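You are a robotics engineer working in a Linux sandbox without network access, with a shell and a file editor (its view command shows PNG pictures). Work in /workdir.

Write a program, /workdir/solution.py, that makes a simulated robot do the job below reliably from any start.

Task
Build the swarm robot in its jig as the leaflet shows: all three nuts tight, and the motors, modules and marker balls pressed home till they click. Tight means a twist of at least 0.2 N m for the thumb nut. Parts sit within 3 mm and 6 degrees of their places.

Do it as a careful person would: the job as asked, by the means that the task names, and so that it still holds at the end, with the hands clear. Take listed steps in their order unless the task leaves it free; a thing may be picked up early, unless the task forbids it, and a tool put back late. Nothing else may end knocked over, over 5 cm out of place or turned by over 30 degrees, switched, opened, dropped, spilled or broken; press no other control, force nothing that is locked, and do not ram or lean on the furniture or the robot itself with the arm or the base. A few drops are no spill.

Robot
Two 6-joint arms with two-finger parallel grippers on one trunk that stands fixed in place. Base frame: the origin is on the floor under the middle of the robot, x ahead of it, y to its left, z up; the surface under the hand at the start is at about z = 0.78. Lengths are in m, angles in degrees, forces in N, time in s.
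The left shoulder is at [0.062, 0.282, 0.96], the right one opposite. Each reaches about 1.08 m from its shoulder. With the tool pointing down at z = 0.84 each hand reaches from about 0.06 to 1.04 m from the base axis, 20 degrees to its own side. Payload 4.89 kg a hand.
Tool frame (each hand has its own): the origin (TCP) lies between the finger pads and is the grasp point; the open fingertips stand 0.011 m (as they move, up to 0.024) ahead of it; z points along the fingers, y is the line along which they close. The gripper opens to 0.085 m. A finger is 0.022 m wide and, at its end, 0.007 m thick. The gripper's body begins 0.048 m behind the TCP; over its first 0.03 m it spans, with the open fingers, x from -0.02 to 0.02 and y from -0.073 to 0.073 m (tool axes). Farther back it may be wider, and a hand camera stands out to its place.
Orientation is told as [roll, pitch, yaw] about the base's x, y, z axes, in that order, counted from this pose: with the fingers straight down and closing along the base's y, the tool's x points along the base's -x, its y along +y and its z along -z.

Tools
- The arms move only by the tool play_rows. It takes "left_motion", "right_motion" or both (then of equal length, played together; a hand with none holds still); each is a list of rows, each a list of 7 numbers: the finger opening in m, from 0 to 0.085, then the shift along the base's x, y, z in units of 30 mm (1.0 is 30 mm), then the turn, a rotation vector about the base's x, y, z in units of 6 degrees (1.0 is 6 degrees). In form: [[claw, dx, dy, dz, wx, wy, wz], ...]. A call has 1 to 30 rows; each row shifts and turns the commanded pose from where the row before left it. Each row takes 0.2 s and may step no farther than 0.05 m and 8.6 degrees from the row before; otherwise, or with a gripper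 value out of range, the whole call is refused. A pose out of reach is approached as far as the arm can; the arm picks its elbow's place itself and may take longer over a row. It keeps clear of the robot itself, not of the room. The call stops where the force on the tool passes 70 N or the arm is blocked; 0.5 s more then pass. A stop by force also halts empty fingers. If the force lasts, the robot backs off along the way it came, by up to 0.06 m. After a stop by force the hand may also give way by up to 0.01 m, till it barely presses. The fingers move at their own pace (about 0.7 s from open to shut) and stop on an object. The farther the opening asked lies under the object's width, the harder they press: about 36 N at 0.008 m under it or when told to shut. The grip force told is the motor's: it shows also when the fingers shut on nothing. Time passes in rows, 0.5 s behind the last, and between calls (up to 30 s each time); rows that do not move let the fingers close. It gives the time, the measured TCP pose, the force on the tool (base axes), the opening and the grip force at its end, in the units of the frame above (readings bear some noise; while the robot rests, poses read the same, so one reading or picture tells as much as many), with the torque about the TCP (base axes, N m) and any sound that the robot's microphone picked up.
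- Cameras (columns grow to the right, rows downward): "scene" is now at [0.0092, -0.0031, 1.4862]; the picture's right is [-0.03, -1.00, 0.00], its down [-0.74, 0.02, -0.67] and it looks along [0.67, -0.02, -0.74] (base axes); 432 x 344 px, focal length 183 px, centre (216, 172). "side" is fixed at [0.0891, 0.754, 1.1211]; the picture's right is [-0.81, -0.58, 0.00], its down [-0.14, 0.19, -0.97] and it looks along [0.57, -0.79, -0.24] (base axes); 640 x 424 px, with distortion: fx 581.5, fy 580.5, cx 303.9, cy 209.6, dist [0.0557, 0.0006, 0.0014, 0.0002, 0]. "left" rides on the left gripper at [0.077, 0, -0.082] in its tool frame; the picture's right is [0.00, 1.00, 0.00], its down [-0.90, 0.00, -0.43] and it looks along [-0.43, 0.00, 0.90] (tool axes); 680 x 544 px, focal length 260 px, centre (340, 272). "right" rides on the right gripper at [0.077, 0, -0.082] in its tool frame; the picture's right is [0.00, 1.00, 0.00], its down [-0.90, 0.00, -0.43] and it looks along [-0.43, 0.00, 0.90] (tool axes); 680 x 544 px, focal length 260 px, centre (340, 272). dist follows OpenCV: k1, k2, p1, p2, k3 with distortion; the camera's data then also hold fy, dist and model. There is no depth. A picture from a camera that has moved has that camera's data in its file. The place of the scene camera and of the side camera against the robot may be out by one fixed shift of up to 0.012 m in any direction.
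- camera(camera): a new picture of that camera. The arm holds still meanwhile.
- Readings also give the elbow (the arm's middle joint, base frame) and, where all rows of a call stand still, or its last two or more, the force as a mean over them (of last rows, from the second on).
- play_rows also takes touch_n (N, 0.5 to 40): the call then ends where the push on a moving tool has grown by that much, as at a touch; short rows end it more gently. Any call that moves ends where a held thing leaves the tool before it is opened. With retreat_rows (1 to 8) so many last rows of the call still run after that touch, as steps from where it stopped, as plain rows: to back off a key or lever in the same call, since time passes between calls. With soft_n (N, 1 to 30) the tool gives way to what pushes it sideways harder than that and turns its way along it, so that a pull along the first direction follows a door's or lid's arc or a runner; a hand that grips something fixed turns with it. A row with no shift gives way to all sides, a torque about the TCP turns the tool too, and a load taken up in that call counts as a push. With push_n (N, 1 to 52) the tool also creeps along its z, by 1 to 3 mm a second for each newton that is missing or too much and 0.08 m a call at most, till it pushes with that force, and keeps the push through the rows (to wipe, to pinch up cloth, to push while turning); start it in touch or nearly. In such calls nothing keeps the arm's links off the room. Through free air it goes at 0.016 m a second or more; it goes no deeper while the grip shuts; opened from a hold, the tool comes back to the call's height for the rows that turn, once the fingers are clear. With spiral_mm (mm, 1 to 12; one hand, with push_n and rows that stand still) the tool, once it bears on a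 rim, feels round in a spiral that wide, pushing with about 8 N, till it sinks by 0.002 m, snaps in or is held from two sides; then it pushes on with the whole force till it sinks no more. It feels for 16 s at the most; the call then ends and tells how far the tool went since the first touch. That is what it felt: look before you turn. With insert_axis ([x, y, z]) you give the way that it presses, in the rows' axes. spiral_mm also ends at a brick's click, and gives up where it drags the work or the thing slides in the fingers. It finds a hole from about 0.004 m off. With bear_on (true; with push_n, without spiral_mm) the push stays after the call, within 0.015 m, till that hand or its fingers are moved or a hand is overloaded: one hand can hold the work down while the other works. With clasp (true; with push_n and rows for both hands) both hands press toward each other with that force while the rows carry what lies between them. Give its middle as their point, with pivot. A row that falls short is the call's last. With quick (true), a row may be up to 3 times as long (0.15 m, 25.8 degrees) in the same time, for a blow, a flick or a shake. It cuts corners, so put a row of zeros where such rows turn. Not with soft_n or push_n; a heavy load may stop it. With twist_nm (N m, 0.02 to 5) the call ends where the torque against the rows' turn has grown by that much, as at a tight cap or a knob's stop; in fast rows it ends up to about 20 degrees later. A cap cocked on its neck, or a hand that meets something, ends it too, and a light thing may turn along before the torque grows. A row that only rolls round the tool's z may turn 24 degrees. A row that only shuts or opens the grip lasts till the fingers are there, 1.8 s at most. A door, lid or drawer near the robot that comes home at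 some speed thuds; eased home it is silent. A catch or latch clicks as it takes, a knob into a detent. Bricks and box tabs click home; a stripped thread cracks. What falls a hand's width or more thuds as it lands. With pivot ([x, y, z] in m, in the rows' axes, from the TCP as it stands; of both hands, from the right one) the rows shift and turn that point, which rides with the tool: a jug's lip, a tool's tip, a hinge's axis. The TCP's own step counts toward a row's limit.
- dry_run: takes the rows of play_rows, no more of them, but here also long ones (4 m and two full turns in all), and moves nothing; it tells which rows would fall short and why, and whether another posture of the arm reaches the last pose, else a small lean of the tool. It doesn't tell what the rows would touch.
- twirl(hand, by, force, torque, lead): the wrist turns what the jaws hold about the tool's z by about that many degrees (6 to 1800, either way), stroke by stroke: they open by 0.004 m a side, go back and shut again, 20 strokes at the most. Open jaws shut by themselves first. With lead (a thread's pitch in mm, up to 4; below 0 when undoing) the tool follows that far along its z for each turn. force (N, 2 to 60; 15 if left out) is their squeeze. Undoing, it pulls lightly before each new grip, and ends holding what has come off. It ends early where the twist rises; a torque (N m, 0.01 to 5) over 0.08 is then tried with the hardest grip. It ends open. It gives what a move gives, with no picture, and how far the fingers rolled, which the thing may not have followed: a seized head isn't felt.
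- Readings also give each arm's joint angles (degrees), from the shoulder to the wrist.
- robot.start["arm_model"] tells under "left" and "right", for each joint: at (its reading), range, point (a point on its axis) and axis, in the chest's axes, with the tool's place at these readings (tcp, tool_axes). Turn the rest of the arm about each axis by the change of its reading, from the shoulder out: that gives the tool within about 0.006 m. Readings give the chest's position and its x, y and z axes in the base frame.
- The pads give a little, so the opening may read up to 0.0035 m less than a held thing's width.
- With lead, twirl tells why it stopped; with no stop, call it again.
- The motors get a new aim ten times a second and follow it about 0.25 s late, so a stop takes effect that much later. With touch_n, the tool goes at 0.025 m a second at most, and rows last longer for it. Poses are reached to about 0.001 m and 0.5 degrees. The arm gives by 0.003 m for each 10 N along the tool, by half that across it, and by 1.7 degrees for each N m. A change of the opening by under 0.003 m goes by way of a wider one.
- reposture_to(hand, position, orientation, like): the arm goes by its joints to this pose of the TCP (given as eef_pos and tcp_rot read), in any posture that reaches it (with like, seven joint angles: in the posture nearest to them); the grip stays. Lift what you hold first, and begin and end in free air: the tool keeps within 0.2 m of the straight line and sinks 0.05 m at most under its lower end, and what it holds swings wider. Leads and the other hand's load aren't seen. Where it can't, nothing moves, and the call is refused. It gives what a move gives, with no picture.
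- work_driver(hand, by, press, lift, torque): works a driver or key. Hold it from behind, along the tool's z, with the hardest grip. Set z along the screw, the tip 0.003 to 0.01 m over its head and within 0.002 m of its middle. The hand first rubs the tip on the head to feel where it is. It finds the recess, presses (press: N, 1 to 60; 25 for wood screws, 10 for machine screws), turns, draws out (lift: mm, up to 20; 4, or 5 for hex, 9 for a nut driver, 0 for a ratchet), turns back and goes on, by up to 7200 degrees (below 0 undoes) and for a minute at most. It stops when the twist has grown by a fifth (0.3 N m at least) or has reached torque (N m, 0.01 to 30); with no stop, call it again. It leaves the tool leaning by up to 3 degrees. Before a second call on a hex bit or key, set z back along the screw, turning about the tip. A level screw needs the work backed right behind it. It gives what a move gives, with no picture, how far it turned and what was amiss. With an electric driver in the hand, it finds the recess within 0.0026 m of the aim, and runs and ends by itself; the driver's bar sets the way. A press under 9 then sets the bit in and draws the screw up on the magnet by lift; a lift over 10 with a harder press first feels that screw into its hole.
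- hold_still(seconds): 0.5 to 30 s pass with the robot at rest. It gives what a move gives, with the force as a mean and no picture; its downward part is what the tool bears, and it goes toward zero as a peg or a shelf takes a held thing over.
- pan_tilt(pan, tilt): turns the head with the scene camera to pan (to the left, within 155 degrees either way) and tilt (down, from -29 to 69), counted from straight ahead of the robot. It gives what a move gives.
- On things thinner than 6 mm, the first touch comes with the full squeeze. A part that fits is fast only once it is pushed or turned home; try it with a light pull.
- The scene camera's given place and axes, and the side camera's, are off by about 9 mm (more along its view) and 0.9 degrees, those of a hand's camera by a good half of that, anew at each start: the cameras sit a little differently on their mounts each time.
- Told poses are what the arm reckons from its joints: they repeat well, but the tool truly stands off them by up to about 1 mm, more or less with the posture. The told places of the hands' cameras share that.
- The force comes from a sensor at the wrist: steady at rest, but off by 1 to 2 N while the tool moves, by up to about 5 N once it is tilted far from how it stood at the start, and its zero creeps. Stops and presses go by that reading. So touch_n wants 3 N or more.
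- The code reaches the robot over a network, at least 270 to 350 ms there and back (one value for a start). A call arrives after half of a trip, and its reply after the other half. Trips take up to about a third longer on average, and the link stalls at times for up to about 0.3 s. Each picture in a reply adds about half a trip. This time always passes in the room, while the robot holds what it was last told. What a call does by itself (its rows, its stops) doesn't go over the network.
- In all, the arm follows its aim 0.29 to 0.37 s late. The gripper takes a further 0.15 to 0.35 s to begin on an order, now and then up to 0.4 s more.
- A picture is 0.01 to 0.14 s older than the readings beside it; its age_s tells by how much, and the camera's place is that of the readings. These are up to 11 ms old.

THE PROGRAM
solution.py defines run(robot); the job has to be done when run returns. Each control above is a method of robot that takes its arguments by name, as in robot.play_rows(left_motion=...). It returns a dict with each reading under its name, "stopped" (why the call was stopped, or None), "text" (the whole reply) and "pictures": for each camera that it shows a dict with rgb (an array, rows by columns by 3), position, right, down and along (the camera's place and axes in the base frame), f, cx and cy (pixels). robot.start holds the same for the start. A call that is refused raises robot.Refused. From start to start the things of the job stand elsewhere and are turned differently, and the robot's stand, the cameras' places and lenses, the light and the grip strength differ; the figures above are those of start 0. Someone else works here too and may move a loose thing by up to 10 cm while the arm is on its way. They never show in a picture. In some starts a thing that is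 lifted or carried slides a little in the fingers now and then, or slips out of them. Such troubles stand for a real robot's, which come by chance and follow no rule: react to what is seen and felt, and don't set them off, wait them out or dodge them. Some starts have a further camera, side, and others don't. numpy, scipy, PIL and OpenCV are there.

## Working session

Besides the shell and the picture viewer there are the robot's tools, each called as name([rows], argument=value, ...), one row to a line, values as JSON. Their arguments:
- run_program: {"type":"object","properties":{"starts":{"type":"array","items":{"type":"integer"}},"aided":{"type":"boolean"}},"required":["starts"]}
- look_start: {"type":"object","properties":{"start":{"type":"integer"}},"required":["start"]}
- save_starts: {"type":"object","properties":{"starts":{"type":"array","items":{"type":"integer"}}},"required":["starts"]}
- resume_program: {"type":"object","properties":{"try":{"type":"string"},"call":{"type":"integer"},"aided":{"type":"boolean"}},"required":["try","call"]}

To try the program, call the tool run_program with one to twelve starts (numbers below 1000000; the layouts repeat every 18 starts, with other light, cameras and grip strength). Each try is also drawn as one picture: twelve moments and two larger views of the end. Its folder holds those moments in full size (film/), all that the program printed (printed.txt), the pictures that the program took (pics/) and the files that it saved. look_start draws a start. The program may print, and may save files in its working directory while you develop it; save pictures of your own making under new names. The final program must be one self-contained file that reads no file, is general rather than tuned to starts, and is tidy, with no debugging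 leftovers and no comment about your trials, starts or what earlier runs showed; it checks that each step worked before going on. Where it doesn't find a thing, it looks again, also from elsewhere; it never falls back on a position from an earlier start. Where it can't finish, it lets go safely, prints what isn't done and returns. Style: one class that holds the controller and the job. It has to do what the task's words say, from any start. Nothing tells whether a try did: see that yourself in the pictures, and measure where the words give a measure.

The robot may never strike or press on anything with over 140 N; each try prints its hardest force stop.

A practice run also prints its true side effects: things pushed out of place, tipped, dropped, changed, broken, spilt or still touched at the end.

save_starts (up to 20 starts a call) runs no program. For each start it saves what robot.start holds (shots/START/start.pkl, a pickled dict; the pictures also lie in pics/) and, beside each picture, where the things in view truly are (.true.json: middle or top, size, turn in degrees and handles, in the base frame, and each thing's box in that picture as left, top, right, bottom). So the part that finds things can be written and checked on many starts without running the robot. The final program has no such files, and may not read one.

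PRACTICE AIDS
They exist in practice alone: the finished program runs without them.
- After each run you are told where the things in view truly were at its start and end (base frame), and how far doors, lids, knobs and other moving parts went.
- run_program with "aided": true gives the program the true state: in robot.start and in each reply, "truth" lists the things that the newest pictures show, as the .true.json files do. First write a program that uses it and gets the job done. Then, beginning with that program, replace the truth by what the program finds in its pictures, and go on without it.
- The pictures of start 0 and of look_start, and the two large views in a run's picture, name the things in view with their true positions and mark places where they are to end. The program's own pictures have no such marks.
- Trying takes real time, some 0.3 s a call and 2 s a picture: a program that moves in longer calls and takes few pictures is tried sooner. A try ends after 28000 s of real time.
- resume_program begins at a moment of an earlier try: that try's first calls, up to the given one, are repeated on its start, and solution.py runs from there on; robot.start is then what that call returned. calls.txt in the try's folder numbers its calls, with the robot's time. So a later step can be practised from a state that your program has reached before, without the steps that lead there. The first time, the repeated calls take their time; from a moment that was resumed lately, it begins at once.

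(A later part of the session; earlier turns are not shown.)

run_program(starts=[230,220,237,241,246,249,251,257], aided=true)

```text
start 230: the program ran to its end; ended at 681 s after 348 calls; force stops 0; side effects: bot motor red on the floor; bot spacer on the floor; picture: runs/024_start230/film.png
truly, at the start (base frame, m): battery pack middle [0.675, 0.417, 0.8], turned -7.0 degrees; spacer middle [0.544, 0.5, 0.787], turned -162.0 degrees; spacer middle [0.712, 0.468, 0.807], turned -140.0 degrees; spacer middle [0.524, 0.159, 0.798], turned -47.0 degrees; circuit board middle [0.68, -0.105, 0.82], turned -90.0 degrees; gear motor middle [0.544, 0.408, 0.801], turned 173.0 degrees; gear motor middle [0.549, -0.233, 0.801], turned -31.0 degrees; thumb nut middle [0.775, 0.35, 0.796], turned -94.0 degrees; thumb nut middle [0.659, 0.226, 0.796], turned 113.0 degrees; thumb nut middle [0.555, 0.323, 0.796], turned 178.0 degrees; radio module middle [0.645, 0.469, 0.803], turned -176.0 degrees; sensor module middle [0.694, -0.347, 0.786], turned -167.0 degrees; marker ball middle [0.809, -0.153, 0.802], turned -82.0 degrees; marker ball middle [0.659, -0.234, 0.802], turned 94.0 degrees; marker ball middle [0.525, 0.019, 0.793], turned 53.0 degrees; robot chassis middle [0.68, 0.08, 0.823], turned -90.0 degrees
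truly, at the end (base frame, m): battery pack middle [0.675, 0.417, 0.8], turned -7.0 degrees; spacer middle [0.544, 0.5, 0.787], turned -162.0 degrees; spacer middle [0.712, 0.468, 0.807], turned -140.0 degrees; spacer middle [0.344, -0.298, 0.007], turned -52.0 degrees; circuit board middle [0.68, -0.105, 0.82], turned -90.0 degrees; gear motor middle [0.365, 0.128, 0.016], turned 99.0 degrees; gear motor middle [0.549, -0.233, 0.801], turned -31.0 degrees; thumb nut middle [0.775, 0.35, 0.796], turned -94.0 degrees; thumb nut middle [0.662, 0.224, 0.796], turned 109.0 degrees; thumb nut middle [0.576, 0.273, 0.796], turned 175.0 degrees; radio module middle [0.645, 0.469, 0.803], turned -176.0 degrees; sensor module middle [0.694, -0.347, 0.786], turned -167.0 degrees; marker ball middle [0.809, -0.153, 0.802], turned -82.0 degrees; marker ball middle [0.659, -0.234, 0.802], turned 94.0 degrees; marker ball middle [0.525, 0.019, 0.793], turned 53.0 degrees
Trying the red motor again: it slipped out of the fingers.
Stopping: no red motor was found. Not done: red motor, blue motor, battery, spacer, spacer, spacer, circuit board, thumb nut, thumb nut, thumb nut, radio module, sensor module, marker ball, marker ball, marker ball.

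start 220: the program ran to its end; ended at 2193 s after 864 calls; force stops 0; side effects: none; picture: runs/024_start220/film.png
truly, at the start (base frame, m): battery pack middle [0.588, 0.358, 0.8], turned -145.0 degrees; spacer middle [0.564, 0.292, 0.807], turned -138.0 degrees; spacer middle [0.728, 0.144, 0.807], turned 147.0 degrees; spacer middle [0.806, -0.062, 0.807], turned 42.0 degrees; circuit board middle [0.68, -0.205, 0.82], turned -90.0 degrees; gear motor middle [0.537, 0.142, 0.801], turned 148.0 degrees; gear motor middle [0.688, -0.337, 0.805], turned -142.0 degrees; thumb nut middle [0.552, -0.041, 0.796], turned -24.0 degrees; thumb nut middle [0.722, 0.244, 0.796], turned 145.0 degrees; thumb nut middle [0.802, 0.114, 0.796], turned -142.0 degrees; radio module middle [0.776, 0.411, 0.792], turned -21.0 degrees; sensor module middle [0.521, -0.124, 0.794], turned 173.0 degrees; marker ball middle [0.577, -0.277, 0.802], turned 149.0 degrees; marker ball middle [0.804, -0.128, 0.802], turned 180.0 degrees; marker ball middle [0.618, -0.483, 0.793], turned -34.0 degrees; robot chassis middle [0.68, -0.02, 0.823], turned -90.0 degrees
truly, at the end (base frame, m): battery pack middle [0.711, -0.032, 0.817], turned -90.0 degrees; spacer middle [0.617, -0.032, 0.823], turned -173.0 degrees; spacer middle [0.741, -0.083, 0.823], turned -121.0 degrees; spacer middle [0.741, 0.017, 0.823], turned 164.0 degrees; circuit board middle [0.679, -0.032, 0.862], turned -91.0 degrees; gear motor middle [0.657, 0.015, 0.817], turned -91.0 degrees; gear motor middle [0.657, -0.079, 0.816], turned -91.0 degrees; thumb nut middle [0.741, -0.083, 0.85], turned 2.0 degrees; thumb nut middle [0.617, -0.032, 0.85], turned 52.0 degrees; thumb nut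 middle [0.741, 0.017, 0.85], turned 170.0 degrees; radio module middle [0.68, 0.01, 0.859], turned -91.0 degrees; sensor module middle [0.679, -0.074, 0.859], turned -91.0 degrees; marker ball middle [0.618, 0.021, 0.877], turned 179.0 degrees; marker ball middle [0.747, -0.033, 0.883], turned -172.0 degrees; marker ball middle [0.617, -0.083, 0.889], turned -41.0 degrees
Looking again: the board is not where it was seen.
Trying the red motor again: it slipped out of the fingers.
Trying the spacer again: the jig is not where it was.
Trying the spacer again: it is no longer where it was.
Trying the blue motor again: it does not click this side up.
Trying the blue motor again: it is no longer where it was.
Trying the marker ball again: it slipped out of the fingers.
The swarm robot is built.

start 237: the program ran to its end; ended at 2055 s after 792 calls; force stops 0; side effects: none; picture: runs/024_start237/film.png
truly, at the start (base frame, m): battery pack middle [0.539, 0.346, 0.797], turned 27.0 degrees; spacer middle [0.707, 0.222, 0.807], turned -112.0 degrees; spacer middle [0.486, -0.067, 0.798], turned 151.0 degrees; spacer middle [0.508, 0.041, 0.807], turned -91.0 degrees; circuit board middle [0.63, -0.255, 0.82], turned -90.0 degrees; gear motor middle [0.515, 0.19, 0.801], turned 23.0 degrees; gear motor middle [0.679, -0.38, 0.805], turned 76.0 degrees; thumb nut middle [0.712, 0.266, 0.796], turned -40.0 degrees; thumb nut middle [0.748, -0.134, 0.796], turned -154.0 degrees; thumb nut middle [0.617, 0.233, 0.796], turned 24.0 degrees; radio module middle [0.555, 0.064, 0.803], turned 32.0 degrees; sensor module middle [0.504, -0.289, 0.803], turned 14.0 degrees; marker ball middle [0.475, -0.347, 0.793], turned 87.0 degrees; marker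 ball middle [0.756, -0.211, 0.802], turned -134.0 degrees; marker ball middle [0.478, -0.147, 0.793], turned 168.0 degrees; robot chassis middle [0.63, -0.07, 0.823], turned -90.0 degrees
truly, at the end (base frame, m): battery pack middle [0.662, -0.071, 0.817], turned -90.0 degrees; spacer middle [0.568, -0.07, 0.823], turned -134.0 degrees; spacer middle [0.692, -0.121, 0.823], turned 89.0 degrees; spacer middle [0.692, -0.02, 0.823], turned -113.0 degrees; circuit board middle [0.63, -0.071, 0.862], turned -90.0 degrees; gear motor middle [0.608, -0.024, 0.816], turned -90.0 degrees; gear motor middle [0.608, -0.118, 0.816], turned -90.0 degrees; thumb nut middle [0.568, -0.071, 0.85], turned -135.0 degrees; thumb nut middle [0.692, -0.02, 0.85], turned -106.0 degrees; thumb nut middle [0.692, -0.12, 0.85], turned 26.0 degrees; radio module middle [0.63, -0.029, 0.859], turned -89.0 degrees; sensor module middle [0.63, -0.114, 0.859], turned -90.0 degrees; marker ball middle [0.569, -0.124, 0.889], turned 113.0 degrees; marker ball middle [0.698, -0.071, 0.883], turned -127.0 degrees; marker ball middle [0.568, -0.02, 0.877], turned -157.0 degrees
Trying the blue motor again: it slipped out of the fingers.
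Trying the spacer again: it slipped out of the fingers.
Trying the circuit board again: it slipped out of the fingers.
Trying the thumb nut again: it is no longer where it was.
Trying the radio module again: it slipped out of the fingers.
Trying the radio module again: it is no longer where it was.
Trying the sensor module again: it slipped out of the fingers.
The swarm robot is built.

start 241: the program ran to its end; ended at 2373 s after 920 calls; force stops 0; side effects: none; picture: runs/024_start241/film.png
truly, at the start (base frame, m): battery pack middle [0.752, 0.349, 0.8], turned 113.0 degrees; spacer middle [0.599, 0.424, 0.807], turned 162.0 degrees; spacer middle [0.749, -0.01, 0.807], turned -131.0 degrees; spacer middle [0.651, 0.422, 0.807], turned 162.0 degrees; circuit board middle [0.63, -0.155, 0.82], turned -90.0 degrees; gear motor middle [0.644, 0.168, 0.805], turned -141.0 degrees; gear motor middle [0.698, -0.426, 0.796], turned 142.0 degrees; thumb nut middle [0.722, 0.142, 0.796], turned 33.0 degrees; thumb nut middle [0.715, 0.426, 0.796], turned 87.0 degrees; thumb nut middle [0.518, 0.297, 0.796], turned -20.0 degrees; radio module middle [0.521, 0.451, 0.794], turned 14.0 degrees; sensor module middle [0.633, -0.354, 0.803], turned -164.0 degrees; marker ball middle [0.586, -0.417, 0.793], turned -107.0 degrees; marker ball middle [0.755, -0.295, 0.802], turned -50.0 degrees; marker ball middle [0.486, -0.218, 0.789], turned -74.0 degrees; robot chassis middle [0.63, 0.03, 0.823], turned -90.0 degrees
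truly, at the end (base frame, m): battery pack middle [0.661, 0.03, 0.817], turned -90.0 degrees; spacer middle [0.568, 0.03, 0.823], turned 112.0 degrees; spacer middle [0.692, 0.08, 0.823], turned -128.0 degrees; spacer middle [0.692, -0.02, 0.823], turned 121.0 degrees; circuit board middle [0.63, 0.03, 0.862], turned -90.0 degrees; gear motor middle [0.608, 0.077, 0.816], turned -89.0 degrees; gear motor middle [0.607, -0.017, 0.816], turned -90.0 degrees; thumb nut middle [0.692, 0.079, 0.85], turned -169.0 degrees; thumb nut middle [0.568, 0.03, 0.85], turned -16.0 degrees; thumb nut middle [0.691, -0.021, 0.85], turned -110.0 degrees; radio module middle [0.63, 0.072, 0.859], turned -90.0 degrees; sensor module middle [0.63, -0.012, 0.859], turned -90.0 degrees; marker ball middle [0.568, -0.022, 0.889], turned -62.0 degrees; marker ball middle [0.698, 0.03, 0.883], turned -20.0 degrees; marker ball middle [0.568, 0.082, 0.877], turned -62.0 degrees
Trying the red motor again: it slipped out of the fingers.
Trying the red motor again: it does not click this side up.
Trying the red motor again: it does not click this side up.
Trying the red motor again: it does not click this side up.
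Trying the spacer again: it slipped out of the fingers.
Trying the circuit board again: it slipped out of the fingers.
Trying the thumb nut again: twirling was stopped (the grip shut on nothing).
Trying the thumb nut again: it slipped out of the fingers.
The swarm robot is built.

start 246: the program ran to its end; ended at 1533 s after 704 calls; force stops 0; side effects: none; picture: runs/024_start246/film.png
truly, at the start (base frame, m): battery pack middle [0.493, 0.116, 0.799], turned 117.0 degrees; spacer middle [0.49, 0.352, 0.798], turned 115.0 degrees; spacer middle [0.679, 0.361, 0.807], turned -149.0 degrees; spacer middle [0.529, -0.109, 0.807], turned -36.0 degrees; circuit board middle [0.63, -0.205, 0.82], turned -90.0 degrees; gear motor middle [0.665, 0.25, 0.805], turned 0.0 degrees; gear motor middle [0.492, -0.357, 0.801], turned -4.0 degrees; thumb nut middle [0.573, 0.1, 0.796], turned 120.0 degrees; thumb nut middle [0.531, 0.269, 0.796], turned 107.0 degrees; thumb nut middle [0.561, 0.393, 0.792], turned -174.0 degrees; radio module middle [0.742, 0.067, 0.803], turned 82.0 degrees; sensor module middle [0.514, -0.3, 0.803], turned -117.0 degrees; marker ball middle [0.684, -0.452, 0.793], turned 149.0 degrees; marker ball middle [0.496, -0.455, 0.793], turned -15.0 degrees; marker ball middle [0.586, -0.352, 0.802], turned -124.0 degrees; robot chassis middle [0.63, -0.02, 0.823], turned -90.0 degrees
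truly, at the end (base frame, m): battery pack middle [0.662, -0.021, 0.817], turned -90.0 degrees; spacer middle [0.566, -0.02, 0.823], turned 166.0 degrees; spacer middle [0.692, -0.07, 0.823], turned 172.0 degrees; spacer middle [0.692, 0.03, 0.823], turned -32.0 degrees; circuit board middle [0.628, -0.02, 0.862], turned -90.0 degrees; gear motor middle [0.607, 0.027, 0.816], turned -90.0 degrees; gear motor middle [0.607, -0.067, 0.816], turned -90.0 degrees; thumb nut middle [0.644, 0.058, 0.796], turned 107.0 degrees; thumb nut middle [0.531, 0.269, 0.796], turned 107.0 degrees; thumb nut middle [0.561, 0.393, 0.792], turned -174.0 degrees; radio module middle [0.742, 0.067, 0.803], turned 82.0 degrees; sensor module middle [0.513, -0.3, 0.803], turned -117.0 degrees; marker ball middle [0.684, -0.452, 0.793], turned 149.0 degrees; marker ball middle [0.496, -0.455, 0.793], turned -15.0 degrees; marker ball middle [0.585, -0.352, 0.802], turned -124.0 degrees
Trying the spacer again: it slipped out of the fingers.
Trying the circuit board again: it slipped out of the fingers.
Trying the thumb nut again: it slipped out of the fingers.
Trying the thumb nut again: no hand can get at it.
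Trying the thumb nut again: no hand can get at it.
Trying the thumb nut again: no hand can get at it.
Trying the thumb nut again: no hand can get at it.
Trying the thumb nut again: no hand can get at it.
Trying the thumb nut again: no hand can get at it.
Trying the thumb nut again: no hand can get at it.
Trying the thumb nut again: no hand can get at it.
Trying the thumb nut again: no hand can get at it.
Trying the thumb nut again: no hand can get at it.
Trying the thumb nut again: no hand can get at it.
Trying the thumb nut again: no hand can get at it.
Trying the thumb nut again: no hand can get at it.
Trying the thumb nut again: no hand can get at it.
Trying the thumb nut again: no hand can get at it.
Trying the thumb nut again: no hand can get at it.
Trying the thumb nut again: no hand can get at it.
Trying the thumb nut again: no hand can get at it.
Trying the thumb nut again: no hand can get at it.
Stopping: the thumb nut could not be fitted. Not done: thumb nut, thumb nut, thumb nut, radio module, sensor module, marker ball, marker ball, marker ball.

start 249: the program ran to its end; ended at 2031 s after 816 calls; force stops 0; side effects: none; picture: runs/024_start249/film.png
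truly, at the start (base frame, m): battery pack middle [0.527, 0.314, 0.791], turned -83.0 degrees; spacer middle [0.748, 0.529, 0.807], turned -170.0 degrees; spacer middle [0.683, 0.233, 0.807], turned -100.0 degrees; spacer middle [0.689, 0.317, 0.807], turned -105.0 degrees; circuit board middle [0.68, -0.055, 0.82], turned -90.0 degrees; gear motor middle [0.723, 0.415, 0.805], turned -158.0 degrees; gear motor middle [0.775, -0.309, 0.796], turned -129.0 degrees; thumb nut middle [0.644, 0.442, 0.796], turned -80.0 degrees; thumb nut middle [0.605, 0.228, 0.796], turned 27.0 degrees; thumb nut middle [0.541, 0.239, 0.79], turned 81.0 degrees; radio module middle [0.658, 0.562, 0.794], turned -54.0 degrees; sensor module middle [0.523, -0.109, 0.786], turned -83.0 degrees; marker ball middle [0.561, -0.25, 0.802], turned -168.0 degrees; marker ball middle [0.632, -0.324, 0.793], turned -68.0 degrees; marker ball middle [0.803, -0.167, 0.802], turned 27.0 degrees; robot chassis middle [0.68, 0.13, 0.823], turned -90.0 degrees
truly, at the end (base frame, m): battery pack middle [0.713, 0.13, 0.817], turned -90.0 degrees; spacer middle [0.619, 0.13, 0.823], turned 160.0 degrees; spacer middle [0.743, 0.18, 0.823], turned -145.0 degrees; spacer middle [0.742, 0.08, 0.823], turned -127.0 degrees; circuit board middle [0.681, 0.13, 0.862], turned -90.0 degrees; gear motor middle [0.659, 0.177, 0.816], turned -90.0 degrees; gear motor middle [0.658, 0.083, 0.816], turned -90.0 degrees; thumb nut middle [0.619, 0.13, 0.85], turned -154.0 degrees; thumb nut middle [0.743, 0.18, 0.85], turned 20.0 degrees; thumb nut middle [0.742, 0.08, 0.85], turned 42.0 degrees; radio module middle [0.681, 0.171, 0.859], turned -90.0 degrees; sensor module middle [0.681, 0.087, 0.859],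 turned 89.0 degrees; marker ball middle [0.619, 0.182, 0.877], turned -16.0 degrees; marker ball middle [0.619, 0.078, 0.889], turned -31.0 degrees; marker ball middle [0.749, 0.129, 0.883], turned 52.0 degrees
Trying the spacer again: it slipped out of the fingers.
Trying the circuit board again: it slipped out of the fingers.
Trying the thumb nut again: it slipped out of the fingers.
Trying the radio module again: it slipped out of the fingers.
Trying the marker ball again: it slipped out of the fingers.
Trying the marker ball again: it slipped out of the fingers.
The swarm robot is built.

start 251: the program ran to its end; ended at 876 s after 442 calls; force stops 0; side effects: none; picture: runs/024_start251/film.png
truly, at the start (base frame, m): battery pack middle [0.82, 0.44, 0.797], turned 5.0 degrees; spacer middle [0.583, 0.02, 0.798], turned -80.0 degrees; spacer middle [0.83, 0.319, 0.807], turned 101.0 degrees; spacer middle [0.607, -0.122, 0.807], turned -165.0 degrees; circuit board middle [0.73, -0.155, 0.82], turned -90.0 degrees; gear motor middle [0.654, 0.269, 0.805], turned 79.0 degrees; gear motor middle [0.6, -0.342, 0.801], turned -178.0 degrees; thumb nut middle [0.63, 0.415, 0.796], turned 90.0 degrees; thumb nut middle [0.84, 0.097, 0.796], turned 120.0 degrees; thumb nut middle [0.686, 0.143, 0.796], turned 31.0 degrees; radio module middle [0.813, 0.386, 0.803], turned -162.0 degrees; sensor module middle [0.637, -0.425, 0.794], turned -74.0 degrees; marker ball middle [0.572, -0.265, 0.793], turned 149.0 degrees; marker ball middle [0.572, -0.056, 0.793], turned -125.0 degrees; marker ball middle [0.61, -0.073, 0.802], turned 0.0 degrees; robot chassis middle [0.73, 0.03, 0.823], turned -90.0 degrees
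truly, at the end (base frame, m): battery pack middle [0.824, 0.392, 0.806], turned -18.0 degrees; spacer middle [0.583, 0.02, 0.798], turned -80.0 degrees; spacer middle [0.83, 0.319, 0.807], turned 101.0 degrees; spacer middle [0.607, -0.122, 0.807], turned -165.0 degrees; circuit board middle [0.73, -0.155, 0.82], turned -90.0 degrees; gear motor middle [0.708, 0.077, 0.816], turned -90.0 degrees; gear motor middle [0.708, -0.017, 0.816], turned -90.0 degrees; thumb nut middle [0.631, 0.329, 0.796], turned 93.0 degrees; thumb nut middle [0.84, 0.097, 0.796], turned 120.0 degrees; thumb nut middle [0.686, 0.143, 0.796], turned 31.0 degrees; radio module middle [0.818, 0.365, 0.795], turned -163.0 degrees; sensor module middle [0.637, -0.425, 0.794], turned -74.0 degrees; marker ball middle [0.572, -0.265, 0.793], turned 149.0 degrees; marker ball middle [0.572, -0.056, 0.793], turned -125.0 degrees; marker ball middle [0.61, -0.073, 0.802], turned 0.0 degrees
Trying the battery again: it slipped out of the fingers.
Stopping: no battery was found. Not done: battery, spacer, spacer, spacer, circuit board, thumb nut, thumb nut, thumb nut, radio module, sensor module, marker ball, marker ball, marker ball.

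start 257: the program ran to its end; ended at 2102 s after 843 calls; force stops 0; side effects: none; picture: runs/024_start257/film.png
truly, at the start (base frame, m): battery pack middle [0.639, 0.506, 0.796], turned 61.0 degrees; spacer middle [0.852, 0.165, 0.807], turned -130.0 degrees; spacer middle [0.857, 0.061, 0.807], turned 142.0 degrees; spacer middle [0.617, 0.103, 0.807], turned -88.0 degrees; circuit board middle [0.73, -0.105, 0.82], turned -90.0 degrees; gear motor middle [0.669, 0.376, 0.805], turned 6.0 degrees; gear motor middle [0.838, -0.334, 0.801], turned 119.0 degrees; thumb nut middle [0.578, 0.326, 0.787], turned -59.0 degrees; thumb nut middle [0.591, 0.276, 0.789], turned -169.0 degrees; thumb nut middle [0.73, 0.425, 0.796], turned 47.0 degrees; radio module middle [0.72, 0.511, 0.794], turned -177.0 degrees; sensor module middle [0.58, -0.333, 0.794], turned 81.0 degrees; marker ball middle [0.584, 0.02, 0.793], turned 86.0 degrees; marker ball middle [0.586, -0.04, 0.789], turned -74.0 degrees; marker ball middle [0.632, -0.376, 0.793], turned -55.0 degrees; robot chassis middle [0.73, 0.08, 0.823], turned -90.0 degrees
truly, at the end (base frame, m): battery pack middle [0.762, 0.08, 0.817], turned -90.0 degrees; spacer middle [0.792, 0.131, 0.823], turned -124.0 degrees; spacer middle [0.792, 0.031, 0.823], turned 138.0 degrees; spacer middle [0.668, 0.081, 0.823], turned -85.0 degrees; circuit board middle [0.73, 0.08, 0.862], turned -90.0 degrees; gear motor middle [0.708, 0.127, 0.816], turned -89.0 degrees; gear motor middle [0.708, 0.033, 0.816], turned -90.0 degrees; thumb nut middle [0.792, 0.03, 0.85], turned -174.0 degrees; thumb nut middle [0.792, 0.13, 0.85], turned 137.0 degrees; thumb nut middle [0.668, 0.08, 0.85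], turned -57.0 degrees; radio module middle [0.73, 0.122, 0.859], turned 90.0 degrees; sensor module middle [0.73, 0.038, 0.859], turned 90.0 degrees; marker ball middle [0.798, 0.081, 0.883], turned 70.0 degrees; marker ball middle [0.668, 0.132, 0.877], turned 116.0 degrees; marker ball middle [0.669, 0.028, 0.889], turned -91.0 degrees
Trying the red motor again: it does not click this side up.
Trying the red motor again: it slipped out of the fingers.
Trying the battery again: it slipped out of the fingers.
Trying the spacer again: it slipped out of the fingers.
Trying the circuit board again: it slipped out of the fingers.
Trying the thumb nut again: it slipped out of the fingers.
Trying the marker ball again: it slipped out of the fingers.
Trying the marker ball again: it slipped out of the fingers.
The swarm robot is built.
```

```bash
cd /workdir && ls && ls dev dev/src && wc -l dev/src/*
```

```text
dev
pics
runs
shots
showtruth.py
solution.py
start0
dev:
aid.py
base.py
build.sh
bumps.py
cal0.py
collect.py
data.py
dropper.py
e1.py
e2.py
e3.py
ed.py
fake.py
final.sh
g1.py
g2.py
g3.py
g4.py
geo.py
good
hands.py
lg.sh
logw.py
mont.py
mover.py
names.py
notwirl.py
o.png
plan.py
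probe.py
shape.py
sol.py
src
stats.py
stock
t.py
t10.py
t11.py
t12.py
t13.py
t14.py
t15.py
t16.py
t17.py
t18.py
t19.py
t2.py
t20.py
t21.py
t22.py
t23.py
t24.py
t25.py
t26.py
t27.py
t28.py
t29.py
t3.py
t30.py
t31.py
t32.py
t33.py
t4.py
t5.py
t6.py
t7.py
t8.py
t9.py
tq.py
util.py
v1.py

dev/src:
00_head.py
10_geometry.py
20_kit.py
30_arm.py
40_pictures.py
50_fitting.py
60_motion.py
70_finding.py
80_handling.py
   22 dev/src/00_head.py
  109 dev/src/10_geometry.py
  132 dev/src/20_kit.py
   85 dev/src/30_arm.py
  103 dev/src/40_pictures.py
  218 dev/src/50_fitting.py
  230 dev/src/60_motion.py
  302 dev/src/70_finding.py
  390 dev/src/80_handling.py
 1591 total
```

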